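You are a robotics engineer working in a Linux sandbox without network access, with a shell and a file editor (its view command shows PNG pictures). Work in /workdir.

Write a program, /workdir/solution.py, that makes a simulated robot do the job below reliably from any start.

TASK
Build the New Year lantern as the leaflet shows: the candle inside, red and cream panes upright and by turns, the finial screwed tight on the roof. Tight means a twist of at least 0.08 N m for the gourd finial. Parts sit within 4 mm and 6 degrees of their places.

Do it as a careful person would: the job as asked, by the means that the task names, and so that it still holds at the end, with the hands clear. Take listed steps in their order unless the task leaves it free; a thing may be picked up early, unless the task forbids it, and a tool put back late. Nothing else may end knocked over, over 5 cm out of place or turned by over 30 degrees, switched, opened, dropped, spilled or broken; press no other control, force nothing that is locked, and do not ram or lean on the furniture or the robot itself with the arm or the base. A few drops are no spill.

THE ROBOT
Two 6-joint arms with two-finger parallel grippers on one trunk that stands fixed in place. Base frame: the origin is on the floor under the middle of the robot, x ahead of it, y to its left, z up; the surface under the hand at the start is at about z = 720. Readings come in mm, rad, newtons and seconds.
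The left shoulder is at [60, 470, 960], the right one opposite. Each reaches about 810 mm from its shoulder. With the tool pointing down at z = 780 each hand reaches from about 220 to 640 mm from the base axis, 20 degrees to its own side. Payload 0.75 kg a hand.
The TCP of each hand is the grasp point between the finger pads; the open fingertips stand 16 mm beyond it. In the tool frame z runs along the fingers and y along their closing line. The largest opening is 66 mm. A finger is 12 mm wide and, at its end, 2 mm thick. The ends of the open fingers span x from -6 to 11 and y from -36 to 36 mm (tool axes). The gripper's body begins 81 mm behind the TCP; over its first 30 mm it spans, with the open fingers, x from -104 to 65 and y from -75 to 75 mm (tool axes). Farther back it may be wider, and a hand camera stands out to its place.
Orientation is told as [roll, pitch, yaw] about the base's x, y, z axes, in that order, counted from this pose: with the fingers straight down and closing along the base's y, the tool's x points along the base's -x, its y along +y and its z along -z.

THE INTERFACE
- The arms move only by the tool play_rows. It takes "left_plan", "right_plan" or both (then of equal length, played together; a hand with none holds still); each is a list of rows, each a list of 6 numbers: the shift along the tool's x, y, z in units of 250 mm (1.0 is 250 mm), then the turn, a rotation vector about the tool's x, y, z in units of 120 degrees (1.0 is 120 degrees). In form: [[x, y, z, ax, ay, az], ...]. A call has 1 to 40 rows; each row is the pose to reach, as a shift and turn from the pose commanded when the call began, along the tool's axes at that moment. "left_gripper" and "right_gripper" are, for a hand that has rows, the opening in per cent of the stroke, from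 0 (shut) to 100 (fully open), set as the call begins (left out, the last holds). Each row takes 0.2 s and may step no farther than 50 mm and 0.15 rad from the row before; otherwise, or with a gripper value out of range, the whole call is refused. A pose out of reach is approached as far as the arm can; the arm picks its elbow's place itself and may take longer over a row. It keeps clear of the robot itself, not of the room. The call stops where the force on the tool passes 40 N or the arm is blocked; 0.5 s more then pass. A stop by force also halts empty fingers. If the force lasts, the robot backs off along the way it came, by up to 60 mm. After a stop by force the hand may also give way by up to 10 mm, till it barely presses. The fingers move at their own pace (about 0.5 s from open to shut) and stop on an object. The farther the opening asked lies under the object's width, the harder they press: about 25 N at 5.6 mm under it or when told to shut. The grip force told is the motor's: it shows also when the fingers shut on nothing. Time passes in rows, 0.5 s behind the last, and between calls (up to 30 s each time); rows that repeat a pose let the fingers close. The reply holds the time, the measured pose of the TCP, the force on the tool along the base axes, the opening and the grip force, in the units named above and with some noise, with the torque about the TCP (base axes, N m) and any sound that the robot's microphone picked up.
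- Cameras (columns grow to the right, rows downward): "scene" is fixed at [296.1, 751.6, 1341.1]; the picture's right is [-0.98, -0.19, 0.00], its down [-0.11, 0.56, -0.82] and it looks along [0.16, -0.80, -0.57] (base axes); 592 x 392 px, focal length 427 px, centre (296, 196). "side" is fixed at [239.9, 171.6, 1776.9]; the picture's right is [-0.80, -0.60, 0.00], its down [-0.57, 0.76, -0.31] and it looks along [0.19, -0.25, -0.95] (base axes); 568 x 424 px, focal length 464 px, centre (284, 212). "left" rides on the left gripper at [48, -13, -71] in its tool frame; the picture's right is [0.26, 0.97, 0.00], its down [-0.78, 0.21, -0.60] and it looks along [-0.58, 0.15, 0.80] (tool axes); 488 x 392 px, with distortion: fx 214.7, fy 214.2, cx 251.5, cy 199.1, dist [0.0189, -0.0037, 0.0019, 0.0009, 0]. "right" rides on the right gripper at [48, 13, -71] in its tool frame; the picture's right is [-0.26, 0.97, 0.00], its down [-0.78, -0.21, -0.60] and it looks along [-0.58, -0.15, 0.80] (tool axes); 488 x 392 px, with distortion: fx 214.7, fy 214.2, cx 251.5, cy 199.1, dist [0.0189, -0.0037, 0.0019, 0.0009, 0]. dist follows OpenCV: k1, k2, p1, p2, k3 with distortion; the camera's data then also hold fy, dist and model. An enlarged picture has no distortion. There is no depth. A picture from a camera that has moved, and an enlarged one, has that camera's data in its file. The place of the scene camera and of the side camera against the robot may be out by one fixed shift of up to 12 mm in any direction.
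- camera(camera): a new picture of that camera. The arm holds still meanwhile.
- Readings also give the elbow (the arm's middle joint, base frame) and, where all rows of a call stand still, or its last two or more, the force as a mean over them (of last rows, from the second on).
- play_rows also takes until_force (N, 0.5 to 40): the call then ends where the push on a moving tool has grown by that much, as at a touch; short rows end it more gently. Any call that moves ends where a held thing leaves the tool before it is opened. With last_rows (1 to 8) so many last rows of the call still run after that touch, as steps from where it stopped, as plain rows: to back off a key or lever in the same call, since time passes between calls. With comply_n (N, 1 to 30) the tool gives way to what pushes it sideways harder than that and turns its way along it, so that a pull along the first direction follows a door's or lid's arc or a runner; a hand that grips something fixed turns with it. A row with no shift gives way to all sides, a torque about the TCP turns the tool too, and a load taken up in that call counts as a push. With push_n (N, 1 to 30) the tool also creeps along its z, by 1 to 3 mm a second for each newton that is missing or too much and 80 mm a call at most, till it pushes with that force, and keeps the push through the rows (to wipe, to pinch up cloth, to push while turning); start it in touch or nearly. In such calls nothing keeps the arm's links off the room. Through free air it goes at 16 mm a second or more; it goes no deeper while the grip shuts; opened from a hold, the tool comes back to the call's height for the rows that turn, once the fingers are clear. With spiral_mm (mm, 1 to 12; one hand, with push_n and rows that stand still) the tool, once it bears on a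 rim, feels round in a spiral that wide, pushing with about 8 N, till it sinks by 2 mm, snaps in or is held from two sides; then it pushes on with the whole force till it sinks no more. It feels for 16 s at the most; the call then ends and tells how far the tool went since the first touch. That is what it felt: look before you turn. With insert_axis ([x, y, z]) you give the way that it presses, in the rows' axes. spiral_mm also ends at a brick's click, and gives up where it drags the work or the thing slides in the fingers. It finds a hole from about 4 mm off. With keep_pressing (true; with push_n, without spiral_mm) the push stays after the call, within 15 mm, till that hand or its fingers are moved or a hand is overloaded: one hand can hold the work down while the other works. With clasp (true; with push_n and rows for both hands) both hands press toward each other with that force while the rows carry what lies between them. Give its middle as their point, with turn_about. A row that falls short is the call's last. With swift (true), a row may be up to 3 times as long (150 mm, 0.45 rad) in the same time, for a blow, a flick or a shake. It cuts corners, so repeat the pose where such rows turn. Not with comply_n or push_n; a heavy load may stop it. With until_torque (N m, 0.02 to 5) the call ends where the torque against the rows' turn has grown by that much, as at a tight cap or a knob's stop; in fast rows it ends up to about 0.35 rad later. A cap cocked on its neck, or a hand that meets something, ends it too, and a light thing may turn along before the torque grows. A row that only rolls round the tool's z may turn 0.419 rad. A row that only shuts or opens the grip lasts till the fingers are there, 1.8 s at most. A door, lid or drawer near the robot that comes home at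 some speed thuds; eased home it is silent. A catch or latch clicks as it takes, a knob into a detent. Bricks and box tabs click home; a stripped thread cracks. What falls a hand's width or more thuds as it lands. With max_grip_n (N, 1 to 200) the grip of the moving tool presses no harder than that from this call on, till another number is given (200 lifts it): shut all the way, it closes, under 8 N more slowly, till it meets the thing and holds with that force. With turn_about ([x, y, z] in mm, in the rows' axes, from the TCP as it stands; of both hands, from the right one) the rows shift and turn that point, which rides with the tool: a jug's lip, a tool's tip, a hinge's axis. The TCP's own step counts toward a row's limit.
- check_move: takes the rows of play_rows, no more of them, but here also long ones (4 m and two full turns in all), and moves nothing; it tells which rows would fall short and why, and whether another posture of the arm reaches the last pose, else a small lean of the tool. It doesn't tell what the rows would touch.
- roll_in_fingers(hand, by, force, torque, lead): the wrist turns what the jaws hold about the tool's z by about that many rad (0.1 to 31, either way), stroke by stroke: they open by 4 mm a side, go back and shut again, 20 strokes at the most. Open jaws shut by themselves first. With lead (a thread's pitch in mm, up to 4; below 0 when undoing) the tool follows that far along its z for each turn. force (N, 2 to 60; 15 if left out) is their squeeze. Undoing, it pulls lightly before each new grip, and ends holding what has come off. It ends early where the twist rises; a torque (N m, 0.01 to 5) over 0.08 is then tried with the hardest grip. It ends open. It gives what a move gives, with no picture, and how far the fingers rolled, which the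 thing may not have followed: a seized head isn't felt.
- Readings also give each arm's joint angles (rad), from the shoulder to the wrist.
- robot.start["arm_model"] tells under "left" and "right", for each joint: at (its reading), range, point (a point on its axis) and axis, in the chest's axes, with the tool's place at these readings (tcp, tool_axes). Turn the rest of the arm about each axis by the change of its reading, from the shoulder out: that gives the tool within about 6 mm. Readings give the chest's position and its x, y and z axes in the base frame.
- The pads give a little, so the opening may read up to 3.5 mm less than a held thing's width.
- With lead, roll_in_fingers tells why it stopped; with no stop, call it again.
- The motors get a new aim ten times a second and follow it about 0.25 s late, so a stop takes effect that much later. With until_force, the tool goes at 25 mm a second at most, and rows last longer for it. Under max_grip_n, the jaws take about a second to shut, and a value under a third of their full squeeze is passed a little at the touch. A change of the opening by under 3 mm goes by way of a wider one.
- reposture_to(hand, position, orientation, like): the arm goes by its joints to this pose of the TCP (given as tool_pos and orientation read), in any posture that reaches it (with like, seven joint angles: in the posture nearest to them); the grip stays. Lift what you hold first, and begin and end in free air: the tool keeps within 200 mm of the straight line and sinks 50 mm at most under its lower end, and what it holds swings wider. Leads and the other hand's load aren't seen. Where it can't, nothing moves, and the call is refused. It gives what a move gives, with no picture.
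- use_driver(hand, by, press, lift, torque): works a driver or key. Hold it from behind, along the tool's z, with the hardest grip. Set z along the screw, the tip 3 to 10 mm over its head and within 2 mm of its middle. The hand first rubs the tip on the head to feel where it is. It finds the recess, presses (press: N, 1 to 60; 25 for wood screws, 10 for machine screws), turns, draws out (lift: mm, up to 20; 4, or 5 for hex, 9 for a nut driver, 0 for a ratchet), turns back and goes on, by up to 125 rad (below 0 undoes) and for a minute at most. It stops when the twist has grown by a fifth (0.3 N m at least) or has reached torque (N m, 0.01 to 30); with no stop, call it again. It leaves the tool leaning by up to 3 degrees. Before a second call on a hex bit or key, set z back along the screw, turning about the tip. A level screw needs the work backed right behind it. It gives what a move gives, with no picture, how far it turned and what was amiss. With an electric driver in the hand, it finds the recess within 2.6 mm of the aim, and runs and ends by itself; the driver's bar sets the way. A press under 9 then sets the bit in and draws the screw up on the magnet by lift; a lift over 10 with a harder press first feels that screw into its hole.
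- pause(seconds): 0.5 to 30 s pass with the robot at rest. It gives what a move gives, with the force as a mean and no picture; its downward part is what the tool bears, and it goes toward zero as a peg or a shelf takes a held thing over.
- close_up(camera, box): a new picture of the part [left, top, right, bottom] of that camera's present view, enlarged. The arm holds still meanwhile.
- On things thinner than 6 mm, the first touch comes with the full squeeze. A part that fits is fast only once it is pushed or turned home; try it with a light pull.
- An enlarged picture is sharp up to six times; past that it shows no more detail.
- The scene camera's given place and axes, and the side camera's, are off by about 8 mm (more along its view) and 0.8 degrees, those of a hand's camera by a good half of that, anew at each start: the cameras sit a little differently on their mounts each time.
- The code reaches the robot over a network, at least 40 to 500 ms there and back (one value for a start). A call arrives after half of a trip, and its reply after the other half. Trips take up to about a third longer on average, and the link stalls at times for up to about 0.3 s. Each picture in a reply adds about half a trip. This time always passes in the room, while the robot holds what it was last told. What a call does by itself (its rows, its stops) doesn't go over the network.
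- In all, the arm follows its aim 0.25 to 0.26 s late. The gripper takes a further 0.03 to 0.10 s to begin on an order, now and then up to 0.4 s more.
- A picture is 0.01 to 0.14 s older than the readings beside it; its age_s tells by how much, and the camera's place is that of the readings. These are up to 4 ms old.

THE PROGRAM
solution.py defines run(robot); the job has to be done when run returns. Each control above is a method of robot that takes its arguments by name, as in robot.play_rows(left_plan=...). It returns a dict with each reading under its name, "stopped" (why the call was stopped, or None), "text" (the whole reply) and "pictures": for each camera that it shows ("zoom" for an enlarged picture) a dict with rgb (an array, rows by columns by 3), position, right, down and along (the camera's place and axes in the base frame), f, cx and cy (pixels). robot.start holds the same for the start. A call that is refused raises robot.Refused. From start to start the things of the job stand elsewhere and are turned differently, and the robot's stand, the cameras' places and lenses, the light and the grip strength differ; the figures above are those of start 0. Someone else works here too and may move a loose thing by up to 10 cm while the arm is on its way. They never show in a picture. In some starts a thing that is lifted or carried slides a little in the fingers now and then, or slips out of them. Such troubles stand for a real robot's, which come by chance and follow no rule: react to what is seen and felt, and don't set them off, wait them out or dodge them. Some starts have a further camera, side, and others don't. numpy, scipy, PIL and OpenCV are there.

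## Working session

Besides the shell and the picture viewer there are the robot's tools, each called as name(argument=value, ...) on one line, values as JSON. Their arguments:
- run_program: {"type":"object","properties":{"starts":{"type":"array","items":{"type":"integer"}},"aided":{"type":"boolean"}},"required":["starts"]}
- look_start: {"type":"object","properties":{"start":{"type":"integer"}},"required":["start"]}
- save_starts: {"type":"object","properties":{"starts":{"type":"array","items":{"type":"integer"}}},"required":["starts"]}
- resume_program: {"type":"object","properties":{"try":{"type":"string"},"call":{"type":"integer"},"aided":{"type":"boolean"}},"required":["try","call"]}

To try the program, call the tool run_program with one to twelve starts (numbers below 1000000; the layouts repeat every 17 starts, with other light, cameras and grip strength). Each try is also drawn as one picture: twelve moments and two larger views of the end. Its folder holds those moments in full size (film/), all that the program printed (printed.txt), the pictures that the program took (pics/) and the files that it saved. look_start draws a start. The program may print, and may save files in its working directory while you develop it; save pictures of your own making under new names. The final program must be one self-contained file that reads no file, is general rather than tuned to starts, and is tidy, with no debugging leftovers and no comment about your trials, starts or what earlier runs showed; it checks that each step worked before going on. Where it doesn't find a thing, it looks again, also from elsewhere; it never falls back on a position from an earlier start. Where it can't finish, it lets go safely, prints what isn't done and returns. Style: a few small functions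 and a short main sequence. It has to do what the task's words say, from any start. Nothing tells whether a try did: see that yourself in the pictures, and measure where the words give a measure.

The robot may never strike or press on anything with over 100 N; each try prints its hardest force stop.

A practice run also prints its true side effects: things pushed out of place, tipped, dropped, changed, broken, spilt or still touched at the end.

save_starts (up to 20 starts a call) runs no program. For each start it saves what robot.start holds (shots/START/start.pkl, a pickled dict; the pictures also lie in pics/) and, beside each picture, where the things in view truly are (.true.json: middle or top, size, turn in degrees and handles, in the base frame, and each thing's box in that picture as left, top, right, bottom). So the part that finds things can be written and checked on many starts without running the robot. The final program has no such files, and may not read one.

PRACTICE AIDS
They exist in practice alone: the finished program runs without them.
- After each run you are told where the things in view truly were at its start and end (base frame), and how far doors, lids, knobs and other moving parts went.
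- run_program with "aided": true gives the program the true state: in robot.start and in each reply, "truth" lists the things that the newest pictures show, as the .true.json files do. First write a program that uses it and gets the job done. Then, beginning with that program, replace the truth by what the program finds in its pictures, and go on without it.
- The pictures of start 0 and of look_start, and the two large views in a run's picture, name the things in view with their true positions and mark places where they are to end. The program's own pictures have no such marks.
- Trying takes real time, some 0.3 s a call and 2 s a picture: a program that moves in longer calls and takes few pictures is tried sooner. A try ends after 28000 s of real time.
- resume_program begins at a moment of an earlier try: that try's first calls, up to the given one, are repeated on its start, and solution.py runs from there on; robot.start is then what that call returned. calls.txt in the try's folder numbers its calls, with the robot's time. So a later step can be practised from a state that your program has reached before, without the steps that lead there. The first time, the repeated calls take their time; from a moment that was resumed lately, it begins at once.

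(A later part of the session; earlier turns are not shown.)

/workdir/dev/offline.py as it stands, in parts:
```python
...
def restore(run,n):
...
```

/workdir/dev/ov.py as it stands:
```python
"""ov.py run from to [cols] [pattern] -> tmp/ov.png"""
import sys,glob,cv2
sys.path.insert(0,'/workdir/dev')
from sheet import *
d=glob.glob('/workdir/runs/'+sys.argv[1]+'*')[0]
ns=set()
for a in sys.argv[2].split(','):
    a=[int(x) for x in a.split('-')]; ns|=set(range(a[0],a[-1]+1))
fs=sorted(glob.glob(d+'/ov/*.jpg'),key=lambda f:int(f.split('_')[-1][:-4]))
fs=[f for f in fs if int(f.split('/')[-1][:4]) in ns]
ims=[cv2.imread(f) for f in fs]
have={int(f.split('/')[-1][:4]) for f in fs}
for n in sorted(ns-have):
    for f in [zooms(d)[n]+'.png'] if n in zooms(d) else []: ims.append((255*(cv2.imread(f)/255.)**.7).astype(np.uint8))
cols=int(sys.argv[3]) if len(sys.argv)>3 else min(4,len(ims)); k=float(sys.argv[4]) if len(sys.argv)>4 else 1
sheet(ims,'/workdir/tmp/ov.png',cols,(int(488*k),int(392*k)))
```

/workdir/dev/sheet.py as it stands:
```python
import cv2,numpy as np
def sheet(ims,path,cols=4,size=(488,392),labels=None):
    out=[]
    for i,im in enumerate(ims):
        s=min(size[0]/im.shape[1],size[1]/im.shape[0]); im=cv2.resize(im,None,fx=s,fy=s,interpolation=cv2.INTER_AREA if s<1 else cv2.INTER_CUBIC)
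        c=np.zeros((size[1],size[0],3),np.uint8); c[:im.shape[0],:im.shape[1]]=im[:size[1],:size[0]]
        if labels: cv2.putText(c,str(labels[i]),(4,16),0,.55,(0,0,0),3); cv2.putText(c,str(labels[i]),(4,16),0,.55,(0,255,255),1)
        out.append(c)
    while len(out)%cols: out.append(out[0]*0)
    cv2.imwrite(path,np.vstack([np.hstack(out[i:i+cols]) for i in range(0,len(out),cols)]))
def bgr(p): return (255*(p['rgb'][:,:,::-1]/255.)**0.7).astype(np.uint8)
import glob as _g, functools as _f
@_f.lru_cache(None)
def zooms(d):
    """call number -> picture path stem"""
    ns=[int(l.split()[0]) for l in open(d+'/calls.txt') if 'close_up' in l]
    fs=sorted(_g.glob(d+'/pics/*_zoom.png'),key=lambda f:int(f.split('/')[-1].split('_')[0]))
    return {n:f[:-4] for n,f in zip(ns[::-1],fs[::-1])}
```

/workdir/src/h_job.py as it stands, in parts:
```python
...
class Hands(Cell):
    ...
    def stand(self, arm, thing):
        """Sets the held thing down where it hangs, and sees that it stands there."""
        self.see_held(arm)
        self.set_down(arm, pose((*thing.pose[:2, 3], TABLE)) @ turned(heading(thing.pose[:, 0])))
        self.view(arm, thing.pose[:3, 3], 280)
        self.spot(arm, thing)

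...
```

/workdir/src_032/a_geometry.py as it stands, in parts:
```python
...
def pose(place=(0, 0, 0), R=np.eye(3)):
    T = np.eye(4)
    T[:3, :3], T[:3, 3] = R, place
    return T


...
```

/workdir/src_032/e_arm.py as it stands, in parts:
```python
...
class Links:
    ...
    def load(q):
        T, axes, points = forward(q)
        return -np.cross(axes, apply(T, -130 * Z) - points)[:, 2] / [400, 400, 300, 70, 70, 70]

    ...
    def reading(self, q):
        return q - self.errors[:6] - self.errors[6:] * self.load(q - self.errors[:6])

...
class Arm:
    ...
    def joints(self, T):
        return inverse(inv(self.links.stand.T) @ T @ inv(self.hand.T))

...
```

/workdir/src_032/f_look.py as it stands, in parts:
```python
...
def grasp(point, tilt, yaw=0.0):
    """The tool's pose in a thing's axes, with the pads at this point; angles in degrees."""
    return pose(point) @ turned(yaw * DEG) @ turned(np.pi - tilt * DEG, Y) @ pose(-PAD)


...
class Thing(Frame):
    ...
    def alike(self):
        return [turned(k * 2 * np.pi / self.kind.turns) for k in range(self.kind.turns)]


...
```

```bash
cd /workdir; ls runs/034_start62/pics | awk -F_ '$1>=470' | grep png | tr '\n' ' '; cat dev/offline.py
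```

```text
471_zoom.png 472_zoom.png 473_zoom.png 474_zoom.png 476_zoom.png 477_zoom.png 478_zoom.png 479_zoom.png 481_zoom.png 482_zoom.png 483_zoom.png 484_zoom.png 486_zoom.png 487_zoom.png 488_zoom.png 489_zoom.png 491_zoom.png 492_zoom.png 498_zoom.png 499_zoom.png 500_zoom.png 501_zoom.png 503_zoom.png 504_zoom.png 505_zoom.png 506_zoom.png 509_zoom.png 511_zoom.png 514_zoom.png 516_zoom.png 517_zoom.png 520_zoom.png 521_zoom.png 526_zoom.png 527_zoom.png 530_zoom.png 532_zoom.png 534_zoom.png 537_zoom.png 539_zoom.png 540_zoom.png 542_zoom.png 543_zoom.png 548_zoom.png 549_zoom.png 554_zoom.png 556_zoom.png 559_zoom.png 561_zoom.png 562_zoom.png 564_zoom.png 565_zoom.png 569_zoom.png 570_zoom.png 576_zoom.png 577_zoom.png 585_zoom.png 586_zoom.png 593_zoom.png 594_zoom.png 603_zoom.png 604_zoom.png 611_zoom.png 612_zoom.png 620_zoom.png 621_zoom.png 630_zoom.png 631_zoom.png 658_zoom.png 659_zoom.png 717_zoom.png 718_zoom.png import sys,glob,pickle,time,json
sys.path.insert(0,'/workdir/dev')
for _p in sorted(glob.glob('/workdir/src/*.py')): exec(open(_p).read())
from sheet import *
np.set_printoptions(precision=2,suppress=True,linewidth=200)
def six(e): return '%s %s' % (e[:3].round(1), (e[3:] / DEG).round(1))
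class Fake:
    Refused=KeyError
    def close_up(s,camera,box):
        p=dict(s.pic); k=488/(box[2]-box[0])
        if k!=1:
            M=np.array([[k,0,-box[0]*k+(k-1)/2],[0,k,-box[1]*k+(k-1)/2]]); p['rgb']=cv2.warpAffine(p['rgb'],M,(488,392),flags=cv2.INTER_CUBIC)
            p['f']*=k; p['cx']=(p['cx']-box[0])*k; p['cy']=(p['cy']-box[1])*k
        return {'pictures':{'zoom':p}}
def pic(run,n):
    f=zooms('/workdir/runs/'+run)[n]; p=json.load(open(f+'.json')); p['rgb']=np.ascontiguousarray(cv2.imread(f+'.png')[:,:,::-1]); return p
def restore(run,n):
    st=pickle.load(open('/workdir/runs/%s/state_%d.pkl'%(run,n),'rb')); robot=Fake(); robot.start=st['start']; s=Job(robot); F=s.known.frames
    s.known.P = st['P']; s.__dict__.update(st['extra'])
    for f, d in zip(F, st['frames']):
        f.__dict__.update(d)
        if 'parent' in d: f.parent = None if d['parent'] is None else F[d['parent']]
    for t, (found, rack) in zip(s.things, st['things']): t.found, t.rack = found, t.kind.rack if rack else None
    for t, d in zip(s.things, st.get('more', ())): t.__dict__.update(d)
    for a, d in zip(s.arms, st['arms']):
        a.__dict__.update(d); a.held = None if d['held'] is None else F[d['held']]
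    return s
def true_things(n):
    out={}
    for f in glob.glob('/workdir/shots/%d/**/*.true.json'%(n%17),recursive=True):
        d=json.load(open(f))
        for t in (d if isinstance(d,list) else d['things']): out[tuple(t['centre'])]=t
    return list(out.values())
```

```bash
cd /workdir; sed -n '620,640p' runs/034_start62/calls.txt | cut -c1-420; python3 dev/ov.py 034_start62 524,576,604,661 2 1.0; for r in runs/034_start* runs/032_start*; do echo $r $(grep -a "grip bear 25\|grip bear 20.0\|grip bear 8 \|grip bear 6.4" $r/log.txt | sed 's/.*bear \([0-9.]*\) moved \[\([^]]*\)\].*force \[\([^]]*\)\].*/\1:\3/' | sed 's/:.*, /:/' | tr '\n' ' '); done
```

```text
620 1093.5 s pause
621 1094.3 s play_rows
622 1095.4 s pause
623 1096.5 s pause
624 1097.6 s pause
625 1099.0 s play_rows
626 1100.4 s play_rows
627 1104.6 s play_rows
628 1105.4 s reposture_to
629 1107.2 s play_rows
630 1108.0 s reposture_to
631 1108.8 s play_rows
632 1109.9 s pause
633 1111.0 s pause
634 1112.1 s pause
635 1112.9 s play_rows
636 1114.0 s pause
637 1115.2 s pause
638 1116.2 s pause
639 1117.0 s play_rows
640 1118.2 s pause
runs/034_start58 8:11.7 20.0:26.4 20.0:21.7 20.0:20.9 25:33.1
runs/034_start59 8:9.2 20.0:17.9 20.0:21.4 20.0:18.1 25:36.2
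runs/034_start60
runs/034_start61 8:9.8 20.0:21.7 20.0:20.5 25:37.0
runs/034_start62 8:10.2 20.0:20.5 20.0:22.5 25:1.4
runs/034_start63 8:12.9 20.0:19.9 20.0:25.1 20.0:22.8 25:27.1
runs/034_start64 8:10.3 20.0:19.1 20.0:22.0 20.0:18.4 25:33.6
runs/034_start65 8:11.5 20.0:19.9 20.0:21.6 20.0:28.2 25:28.6 20.0:23.9 25:35.8
runs/034_start66 8:9.3 20.0:20.6 20.0:25.6 20.0:26.3 25:25.7
runs/034_start67 8:17.3 20.0:24.8 20.0:23.9 20.0:26.2 25:24.6
runs/034_start68 8:16.3 20.0:24.3 20.0:23.6 20.0:22.8 25:25.8 20.0:19.9 25:26.3
runs/034_start69 8:8.9 20.0:21.4 20.0:21.6 20.0:20.0 25:30.6 20.0:16.4 25:27.1
runs/032_start46 8:11.6 20.0:20.4 20.0:19.8 25:34.6
runs/032_start47
runs/032_start48 8:11.8 20.0:18.1 20.0:24.1 20.0:17.5 25:27.3 20.0:20.6 25:31.8
runs/032_start49 8:18.1 20.0:26.2 20.0:24.4 20.0:22.8 25:27.2
runs/032_start50
runs/032_start51 8:9.2 20.0:21.3 20.0:25.8 20.0:27.9 25:25.8
runs/032_start52 8:11.8 20.0:26.0 20.0:20.7 25:32.7
runs/032_start53 8:14.9 20.0:24.2 25:29.5
runs/032_start54 8:11.4 20.0:23.5 25:26.8
runs/032_start55 8:16.9 20.0:24.8 20.0:29.1 20.0:29.3 25:29.5
runs/032_start56 8:16.4 20.0:22.8 20.0:22.3 20.0:20.0 25:30.6
runs/032_start57
```

View /workdir/tmp/ov.png

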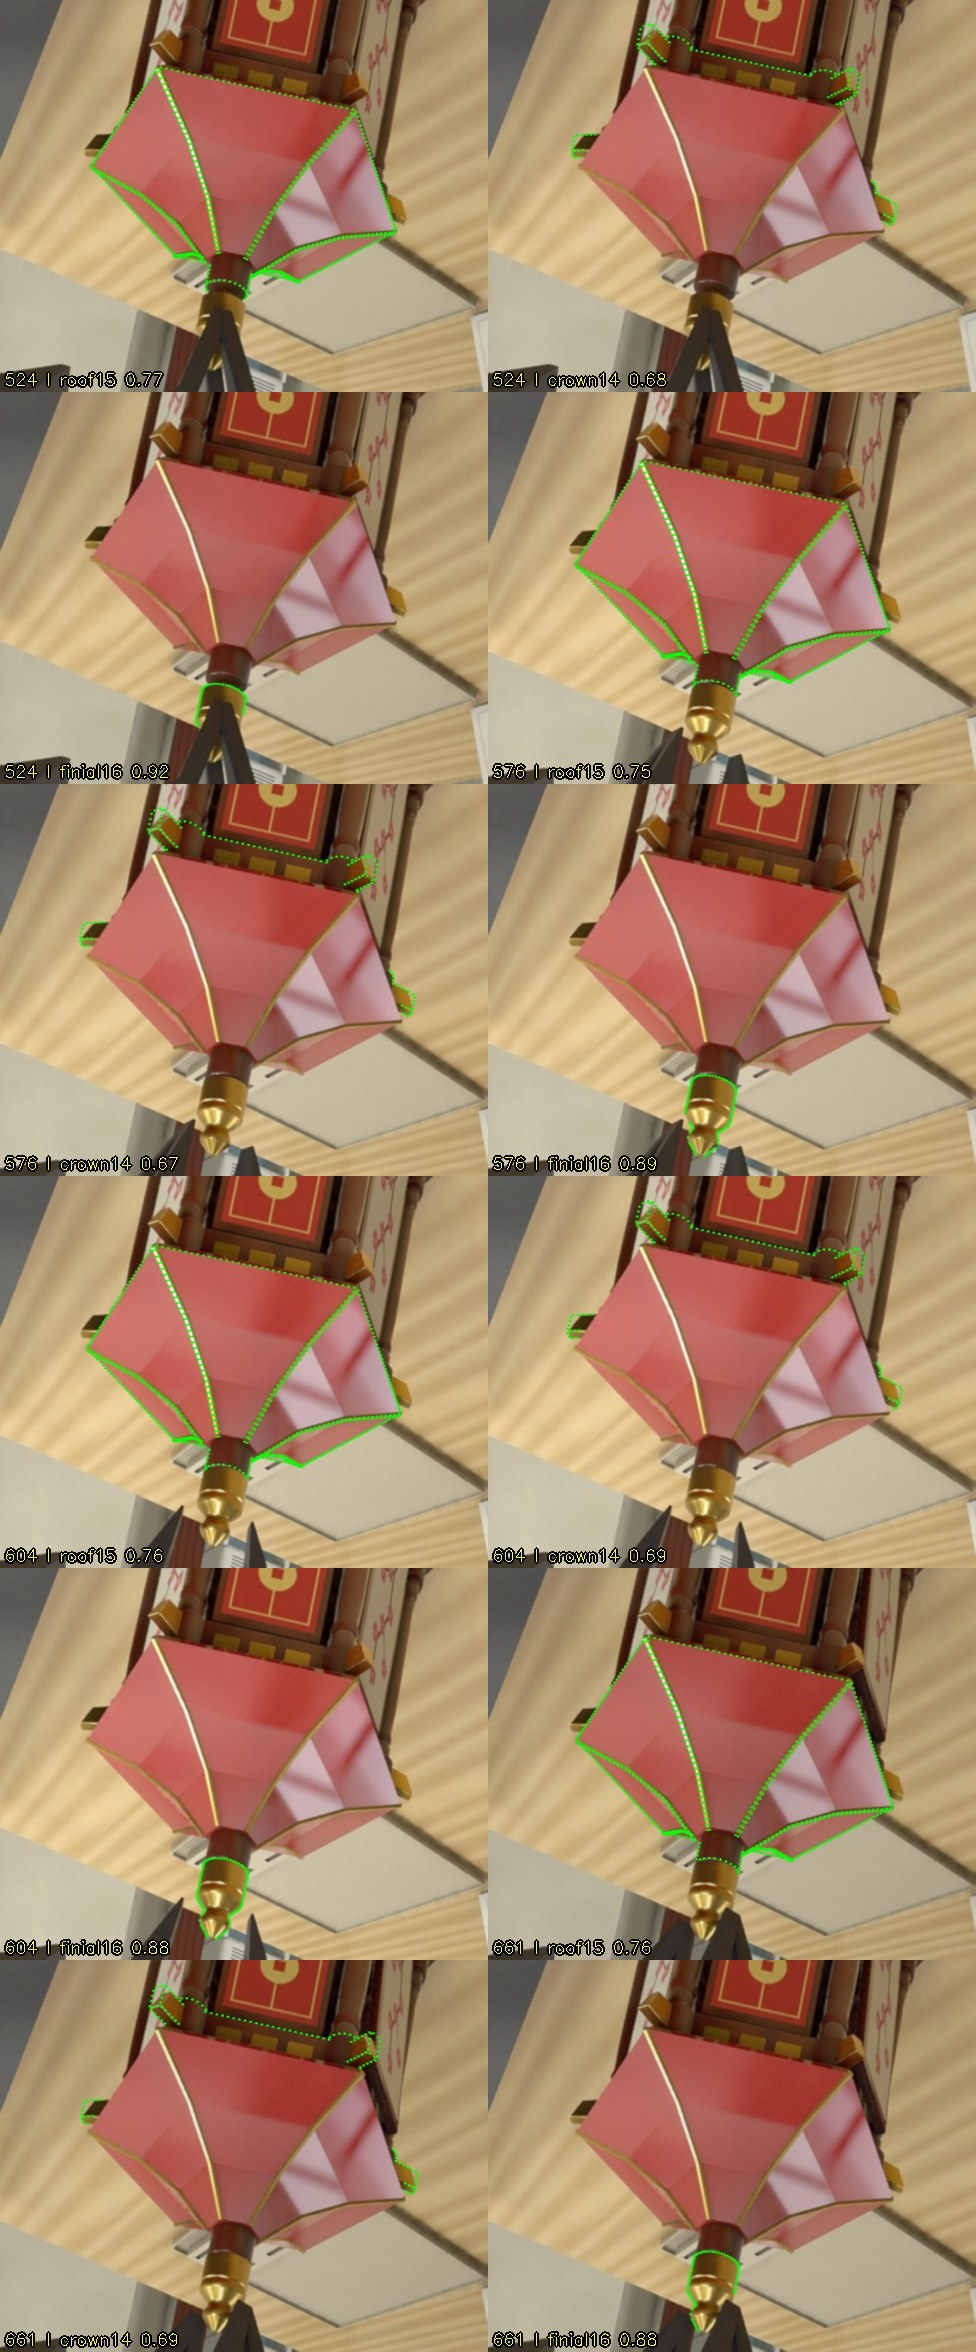

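```bash
cd /workdir; grep -a "STOPPED" runs/034_start62/log.txt | cut -c1-400; python3 - <<'E'
import pickle
st=pickle.load(open('shots/0/start.pkl','rb'))
for k,v in st['arm_model']['left'].items(): print(k,v)
E
awk -F'[][ ]' '$2>=86' runs/034_start60/log.txt | grep -v "move r\|move l" | cut -c1-200 | head -60
```

```text
[627 1105 1819] STOPPED play_rows stopped in row 8 (right hand): the torque grew by the amount asked; the commanded pose is now the measured one
[629 1107 1826] STOPPED play_rows stopped in row 4 (right hand): the force on the tool passed its limit at 40 N (the readings are from after the stop); the commanded pose is now the measured one
at [0.93218, 0.42918, 0.0, 1.06901, 0.00087, 1.65754, 0.93148]
range [[-3.05433, 3.05433], [-1.81514, 1.22173], [0.0, 0.0], [0.03491, 3.10669], [-3.05433, 3.05433], [-1.8326, 2.19911], [-3.05433, 3.05433]]
point [[60.0, 470.0, -48.0], [60.0, 470.0, 0.0], [60.0, 470.0, 0.0], [166.7, 326.3, 248.0], [285.6, 166.1, 262.5], [345.1, 86.1, 269.8], [344.1, 87.2, 165.0]]
axis [[0.0, 0.0, -1.0], [0.8029, 0.5961, 0.0], [0.0, 0.0, 0.0], [0.8029, 0.5961, 0.0], [-0.5946, 0.8008, -0.0725], [0.8029, 0.5961, -0.0009], [0.0092, -0.0108, 0.9999]]
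slides [False, False, False, False, False, False, False]
tcp [343.3, 88.2, 70.0]
tool_axes [[-1.0, -0.0001, 0.0084], [0.0, 0.9999, 0.0108], [-0.0084, 0.0108, -0.9999]]
[87 185 251]     measure l base0 score 0.77 amount 262 f 450 moved [-0.2  0.3 -0.1] [-0. -0. -0.] sd [0.3 0.3 0.4] [0.2 0.2 0.2]
[87 185 251]     measure l candle1 score 0.76 amount 270 f 450 moved [-0.2 -0.2 -0.3] [0.  0.  0.4] sd [0.3 0.4 0.4] [0.3 0.3 0.9]
[88 185 252]     measure r base0 score 0.82 amount 1633 f 690 moved [ 0.5  0.6 -0.5] [-0.  0. -0.] sd [0.3 0.7 0.7] [0.1 0.1 0.1]
[88 185 253]     measure r candle1 score 0.83 amount 226 f 690 moved [ 1.  -0.2 -0.5] [-0.  -0.1 -0. ] sd [1.4 0.3 1.1] [0.2 0.3 0.9]
[88 185 253]    steer l base0 True before [1.4 0.8 0.5] [ 0.1 -0.1  0.2] after [1.3 0.7 0.7] [ 0.1 -0.1  0.5]
[90 188 256]     measure l base0 score 0.75 amount 262 f 452 moved [0.2 0.1 0.2] [-0. -0.  0.] sd [0.2 0.3 0.4] [0.2 0.1 0.1]
[90 188 256]     measure l candle1 score 0.76 amount 269 f 452 moved [-0.2 -0.1 -0.3] [0.1 0.  0.3] sd [0.3 0.3 0.4] [0.2 0.2 0.9]
[91 188 258]     measure r base0 score 0.82 amount 1621 f 699 moved [ 0.4  0.4 -0.5] [-0.  0. -0.] sd [0.3 0.7 0.7] [0.1 0.1 0.1]
[91 188 258]     measure r candle1 score 0.83 amount 224 f 699 moved [ 0.9  0.1 -0.5] [-0.1 -0.  -0. ] sd [1.3 0.3 1.1] [0.2 0.2 0.8]
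[91 188 258]    steer l base0 True before [ 0.1 -0.6 -1.2] [ 0.  -0.2 -0.1] after [ 0.1 -0.4 -1.1] [ 0.  -0.2  0.2]
[91 188 258]   steered True
[92 192 260]   pressed True [-0.8 -1.1  1.4] [-0.1  0.1  0.1] force [2.5, -2.6, 1.7]
[92 192 260]   release at [-0.8 -1.1  1.4] [-0.1  0.1  0.1]
[93 194 263]   grip l 58 width 58.5 force 0.1 moved [-0.2 -0.6 -0.1] [ 0.  -0.1  0. ]
[95 197 267]     measure l base0 score 0.81 amount 378 f 647 moved [ 0.1 -0.6 -0.3] [-0.   0.   0.2] sd [0.5 0.5 0.5] [0.2 0.2 0.2]
[95 197 267]     measure l candle1 score 0.76 amount 257 f 647 moved [-0.3 -0.4  0.9] [ 0.  -0.1  0.1] sd [0.8 0.8 1.2] [1.5 1.5 0.7]
[96 197 268]     measure r base0 score 0.82 amount 1721 f 724 moved [ 0.3  0.4 -0.5] [-0.   0.  -0.1] sd [0.4 0.7 0.7] [0.1 0.1 0.2]
[96 197 268]     measure r candle1 score 0.84 amount 302 f 724 moved [ 1.  -0.2 -0.3] [ 0. -0.  0.] sd [1.4 0.4 1.3] [0.3 0.3 0.7]
[96 197 268]   inspect 1 candle1 True [-0.2 -0.5  1.1] [ 0.1 -0.2  0.1] hand [ -2.14  -1.54 100.52]
[96 197 268]   left True [-0.2 -0.5  1.1] [ 0.1 -0.2  0.1] middle [-0.33 -0.52  1.09]
[96 197 268] FITTED True candle1 at [294.2  -75.46 777.39] in host [ 0.41 -0.34 21.29] off 0.5 lean 0.2
[96 197 268] STATE saved 96
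[96 197 268] STATE saved 96
[96 197 268] STEP fetch_finial
[97 203 272]   travel r [ 300. -380. 1030.] err [1.4 0.8 0.5] [ 0.1  0.  -0.2] q [ 0.38 -0.43  2.1  -0.03  1.03 -0.04] cpu 0.1
[98 208 276]   travel l [531. 267. 954.] err [-0.6  0.7  0.1] [-0.1 -0.2  0.1] q [-0.41  0.49  1.4   0.01  0.82 -0.09] cpu 0.1
[98 208 276] STATE saved 98
[99 208 278]  guesses left finial 2 [0.57 0.26]
[100 208 280]   confirm finial [745. 265. 723.] True 0.77 [745.41 265.95 722.26] 
[100 208 280] STATE saved 100
[101 214 283]   travel l [ 300.  380. 1030.] err [ 0.5  0.2 -0.4] [-0.   0.  -0.2] q [-0.36 -0.43  2.09  0.    1.05 -0.07] cpu 0.1
[101 214 287] TAKE finial16 at [745.41 265.95 722.26] cost 5.40
[101 214 287]   plan l tilt 46 z 31 q [-0.3   1.33  0.7   0.09  0.31 -0.11] goal [460.53 -95.4  720.  ] [-0.93  1.25  0.88 -0.37  0.23  0.44]
[102 226 297]   travel l [740. 267. 795.] err [-3.7 -0.4 -1.5] [-0.  -0.4  0.1] q [-0.3   1.26  0.71  0.08  0.36 -0.17] cpu 0.2
[103 226 299]     measure l finial16 score 0.07 amount 93 f 736 moved [-0.4 -0.4  0.4] [ 0.1 -0.   0. ] sd [2.7 1.8 2.5] [0.6 0.7 0.4]
[104 226 300]     measure l finial16 score 0.09 amount 92 f 692 moved [-0.1 -0.  -0.6] [-0.1  0.1  0. ] sd [5.7 5.3 2.5] [0.6 0.7 0.4]
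[104 226 300] FIND AGAIN finial16 [745.41 265.95 722.26]
[105 231 304]   travel l [613. 299. 974.] err [ 0.4  0.2 -0.2] [ 0.1 -0.1  0.1] q [-0.3   0.7   1.    0.    1.01 -0.08] cpu 0.1
[105 231 304] STATE saved 105
[106 231 305]  guesses left finial 2 [0.59 0.44]
[107 231 307]   confirm finial [797.5 332.5 723. ] True 0.75 [798.23 333.67 722.36] 
[107 231 307] STATE saved 107
[107 231 307] FOUND AGAIN [798.23 333.67 722.36]
[108 239 315]   travel l [ 300.  380. 1030.] err [-0.3  0.  -0.3] [0.  0.  0.1] q [-0.36 -0.42  2.08  0.    1.05 -0.07] cpu 0.1
[108 239 316] TAKE finial16 at [798.23 333.67 722.36] cost inf
[108 239 316] FAILED Traceback (most recent call last):
<run_path>.Trouble: the finial is out of reach
[108 239 316] STATE saved 108
[108 239 316] STATE saved 108
[108 239 316]    thing base0 [293.8 -74.9 745.5] foot 719.7 yaw -14.7 lean 0.1
[108 239 316]    thing candle1 [294.2 -75.5 777.4] foot 740.9 yaw 60.4 lean 0.2
[108 239 316]    thing post2 [446.3 255.6 799.8] foot 727.8 yaw -0.0 lean 0.3
[108 239 316]    thing post3 [446.3 295.3 799.8] foot 727.8 yaw -0.0 lean 0.2
[108 239 316]    thing post4 [446.  216.1 799.5] foot 727.5 yaw -0.0 lean 0.3
[108 239 316]    thing post5 [445.8 413.8 800.5] foot 728.5 yaw -0.0 lean 0.3
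[108 239 316]    thing post6 [445.7 335.  800.1] foot 728.1 yaw 0.0 lean 0.2
[108 239 316]    thing post7 [445.9 374.5 799.9] foot 727.9 yaw -0.0 lean 0.1
[108 239 316]    thing red pane8 [ 439.8 -315.1  787.5] foot 725.6 yaw -0.4 lean 2.7
[108 239 316]    thing red pane9 [ 439.9 -233.2  787.6] foot 725.7 yaw -0.5 lean 2.8
[108 239 316]    thing red pane10 [ 499.5 -396.8  787.2] foot 725.3 yaw 0.0 lean 3.9
```

View /workdir/runs/034_start60/film.png

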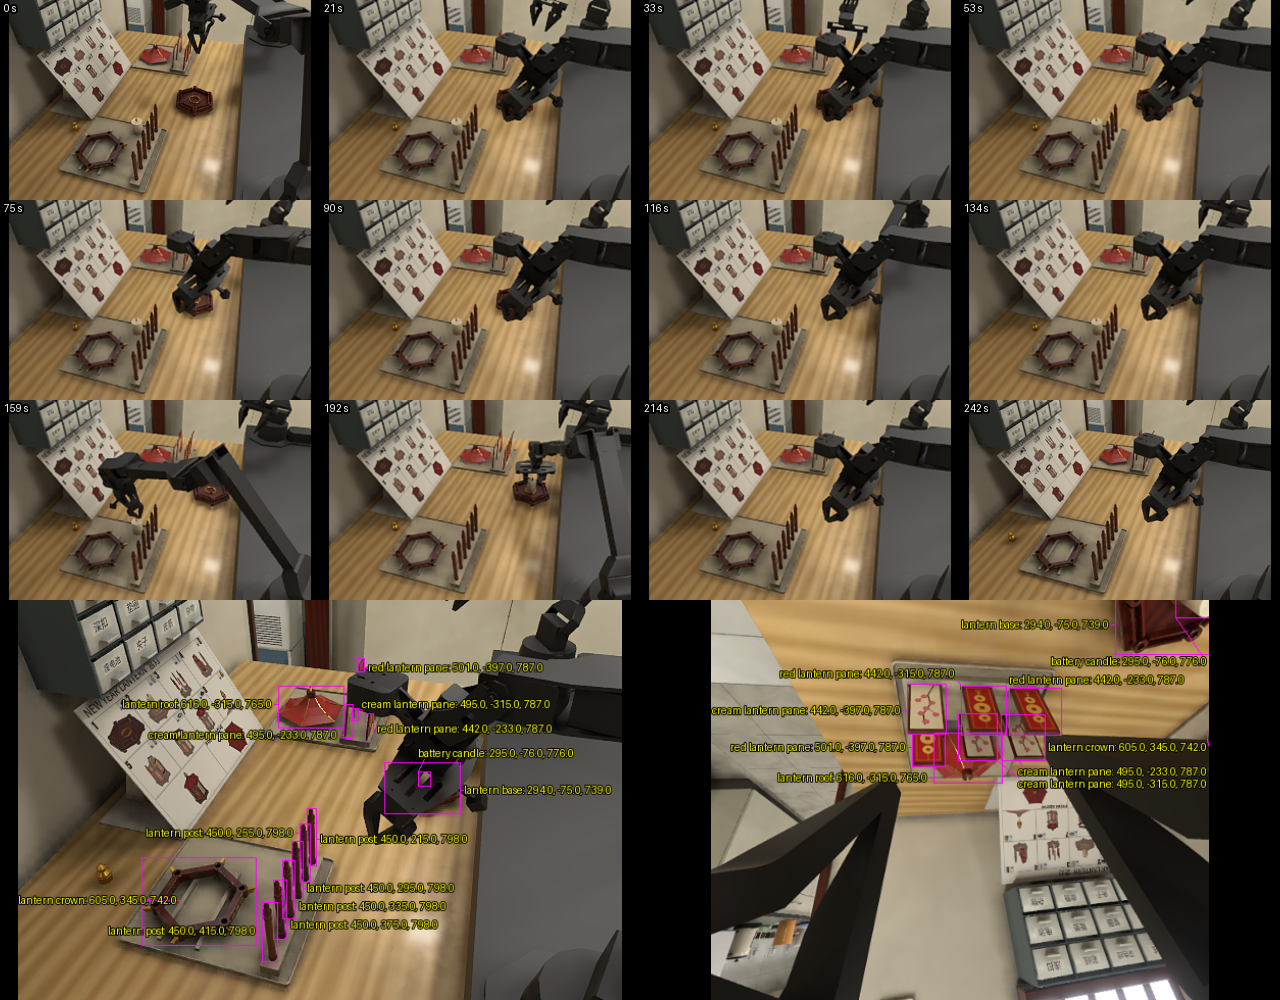

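```bash
cd /workdir; grep -ah "confirm finial.*True" runs/03[024]_start*/log.txt | awk '{print $(NF-2),$(NF-1)}' | tr -d '[' | python3 -c "
import sys,numpy as np
d=[]
for l in sys.stdin:
    try: x,y=map(float,l.split()[:2]); d.append((round(np.hypot(x-60,y-470)),round(x),round(y)))
    except: pass
print(sorted(d))"
grep -a "FIND AGAIN\|FOUND AGAIN" runs/03[024]_start*/log.txt | cut -c1-110
cat > dev/t_far.py <<'E'
exec(open('/workdir/dev/offline.py').read())
s=restore('034_start60',108); a=s.left; f=s.finial
print('errors',a.links.errors*1e3, 'stand', a.links.stand.T[:3,3], f.pose[:3,3])
for z in 31,33:
  for back in 0,3,5:
    for tilt in range(50,68,2):
        best=None
        for S in f.alike():
            G=S@grasp((0,0,z),tilt)@pose((0,0,-back)); q=a.links.reading(a.joints(f.pose@G))
            if abs(q[3])<1.3 and abs(q[5])<2.7 and (best is None or q[1]<best[1]): best=q
        print(z,back,tilt,best.round(3) if best is not None else None)
E
python3 dev/t_far.py
```

```text
[(258, 115, 722), (277, 168, 724), (277, 169, 725), (311, 238, 725), (322, 261, 722), (611, 629, 249), (616, 403, -42), (645, 671, 263), (645, 671, 263), (650, 674, 258), (650, 676, 263), (650, 676, 263), (651, 675, 256), (660, 606, 100), (661, 613, 107), (663, 676, 227), (664, 662, 191), (664, 663, 192), (664, 663, 192), (665, 676, 219), (665, 677, 221), (681, 670, 168), (682, 682, 191), (682, 683, 192), (684, 674, 169), (687, 674, 161), (688, 674, 160), (702, 666, 115), (706, 669, 113), (707, 748, 305), (708, 749, 306), (714, 744, 266), (715, 744, 259), (715, 745, 266), (718, 756, 293), (719, 757, 294), (720, 743, 243), (720, 745, 248), (730, 673, 75), (733, 677, 73), (735, 671, 61), (736, 672, 61), (751, 798, 334)]
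runs/030_start34/log.txt:[90 164 423] FIND AGAIN finial16 [666.01 115.34 721.85]
runs/030_start34/log.txt:[93 168 431] FOUND AGAIN [606.46 100.11 722.31]
runs/030_start39/log.txt:[458 762 1656] FIND AGAIN roof15 [ 621.95 -351.31  770.48]
runs/030_start39/log.txt:[461 766 1664] FOUND AGAIN [ 621.33 -348.7   725.49]
runs/032_start48/log.txt:[100 211 293] FIND AGAIN finial16 [669.79 167.79 724.34]
runs/032_start48/log.txt:[103 217 300] FOUND AGAIN [675.59 237.86 724.7 ]
runs/032_start49/log.txt:[47 90 119] FIND AGAIN base0 [529.42 -43.29 719.45]
runs/032_start49/log.txt:[50 95 129] FOUND AGAIN [ 551.18 -111.45  719.71]
runs/032_start50/log.txt:[498 925 1544] FIND AGAIN finial16 [458.24 -55.15 721.17]
runs/032_start50/log.txt:[516 951 1584] FOUND AGAIN [402.65 -42.05 723.03]
runs/032_start51/log.txt:[98 170 268] FIND AGAIN finial16 [668.99 112.94 722.99]
runs/032_start51/log.txt:[101 174 274] FOUND AGAIN [612.77 107.35 722.54]
runs/032_start53/log.txt:[78 134 212] FIND AGAIN candle1 [522.65 223.62 771.32]
runs/032_start53/log.txt:[87 146 232] FOUND AGAIN [521.84 229.43 724.18]
runs/032_start53/log.txt:[493 871 1551] FIND AGAIN roof15 [ 630.55 -335.07  772.3 ]
runs/032_start53/log.txt:[496 875 1560] FOUND AGAIN [ 629.02 -336.19  725.09]
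runs/032_start57/log.txt:[47 77 125] FIND AGAIN base0 [537.16 -55.08 719.37]
runs/032_start57/log.txt:[50 81 134] FOUND AGAIN [584.81 -36.1  719.86]
runs/034_start58/log.txt:[102 214 309] FIND AGAIN finial16 [676.43 226.91 723.64]
runs/034_start58/log.txt:[105 219 316] FOUND AGAIN [629.39 248.74 724.26]
runs/034_start58/log.txt:[526 1106 1689] FIND AGAIN roof15 [ 647.62 -339.7   884.5 ]
runs/034_start58/log.txt:[529 1110 1696] FOUND AGAIN [ 651.27 -342.62  724.18]
runs/034_start60/log.txt:[104 226 300] FIND AGAIN finial16 [745.41 265.95 722.26]
runs/034_start60/log.txt:[107 231 307] FOUND AGAIN [798.23 333.67 722.36]
runs/034_start65/log.txt:[98 212 284] FIND AGAIN finial16 [671.15 168.44 724.4 ]
runs/034_start65/log.txt:[101 217 290] FOUND AGAIN [676.85 221.05 724.48]
runs/034_start69/log.txt:[48 82 125] FIND AGAIN base0 [529.62  52.12 718.98]
runs/034_start69/log.txt:[51 87 134] FOUND AGAIN [549.65 137.57 719.47]
errors [-2.07 -4.41  4.01  2.69 -2.63 66.4   0.   -0.21 -2.33  0.05 -0.12  0.  ] stand [ 59.7  470.44 959.6 ] [798.23 333.67 722.36]
31 0 50 [-0.16  1.52  0.35 -0.19  0.42  0.17]
31 0 52 [-0.16  1.49  0.41 -0.24  0.34  0.22]
31 0 54 [-0.16  1.48  0.47 -0.31  0.27  0.29]
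31 0 56 [-0.16  1.47  0.52 -0.42  0.21  0.41]
31 0 58 [-0.16  1.46  0.55 -0.62  0.15  0.6 ]
31 0 60 [-0.16  1.45  0.59 -0.99  0.11  0.98]
31 0 62 [-0.07  1.53  0.45 -1.28  0.41  1.41]
31 0 64 [-0.15  1.45  0.64  0.99 -0.11 -1.  ]
31 0 66 [-0.15  1.46  0.66  0.68 -0.15 -0.7 ]
31 3 50 [-0.16  1.49  0.39 -0.2   0.4   0.18]
31 3 52 [-0.16  1.47  0.46 -0.25  0.32  0.23]
31 3 54 [-0.16  1.46  0.51 -0.33  0.26  0.31]
31 3 56 [-0.16  1.45  0.55 -0.46  0.19  0.44]
31 3 58 [-0.16  1.44  0.59 -0.68  0.14  0.67]
31 3 60 [-0.16  1.44  0.62 -1.11  0.1   1.1 ]
31 3 62 [-0.32  1.58  0.34  1.2   0.55 -1.5 ]
31 3 64 [-0.15  1.44  0.67  0.89 -0.12 -0.91]
31 3 66 [-0.15  1.44  0.68  0.63 -0.16 -0.65]
31 5 50 [-0.16  1.48  0.42 -0.2   0.39  0.19]
31 5 52 [-0.16  1.46  0.48 -0.26  0.31  0.24]
31 5 54 [-0.16  1.44  0.53 -0.34  0.25  0.33]
31 5 56 [-0.16  1.43  0.57 -0.48  0.18  0.47]
31 5 58 [-0.16  1.43  0.61 -0.73  0.13  0.71]
31 5 60 [-0.16  1.43  0.64 -1.2   0.1   1.18]
31 5 62 [-0.15  1.42  0.66  1.3  -0.09 -1.32]
31 5 64 [-0.15  1.43  0.69  0.84 -0.12 -0.86]
31 5 66 [-0.15  1.43  0.7   0.6  -0.17 -0.62]
33 0 50 [-0.16  1.51  0.35 -0.19  0.42  0.17]
33 0 52 [-0.16  1.49  0.42 -0.24  0.34  0.22]
33 0 54 [-0.16  1.47  0.47 -0.31  0.27  0.29]
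33 0 56 [-0.16  1.46  0.52 -0.42  0.21  0.4 ]
33 0 58 [-0.16  1.45  0.56 -0.62  0.15  0.6 ]
33 0 60 [-0.16  1.45  0.59 -0.98  0.11  0.96]
33 0 62 [-0.07  1.52  0.46 -1.28  0.41  1.41]
33 0 64 [-0.15  1.45  0.64  1.   -0.11 -1.01]
33 0 66 [-0.15  1.45  0.66  0.68 -0.15 -0.7 ]
33 3 50 [-0.16  1.49  0.4  -0.2   0.4   0.18]
33 3 52 [-0.16  1.47  0.46 -0.25  0.33  0.23]
33 3 54 [-0.16  1.45  0.51 -0.33  0.26  0.31]
33 3 56 [-0.16  1.44  0.55 -0.45  0.2   0.44]
33 3 58 [-0.16  1.43  0.59 -0.68  0.14  0.66]
33 3 60 [-0.16  1.43  0.62 -1.1   0.1   1.08]
33 3 62 [-0.32  1.57  0.34  1.2   0.55 -1.5 ]
33 3 64 [-0.15  1.43  0.67  0.9  -0.12 -0.92]
33 3 66 [-0.15  1.43  0.69  0.63 -0.16 -0.65]
33 5 50 [-0.16  1.47  0.42 -0.2   0.39  0.19]
33 5 52 [-0.16  1.45  0.48 -0.26  0.32  0.24]
33 5 54 [-0.16  1.44  0.53 -0.34  0.25  0.33]
33 5 56 [-0.16  1.43  0.57 -0.48  0.19  0.46]
33 5 58 [-0.16  1.42  0.61 -0.72  0.13  0.7 ]
33 5 60 [-0.16  1.42  0.64 -1.18  0.1   1.17]
33 5 62 [-0.32  1.56  0.37  1.22  0.55 -1.53]
33 5 64 [-0.15  1.42  0.69  0.85 -0.12 -0.87]
33 5 66 [-0.15  1.42  0.71  0.6  -0.17 -0.62]
```

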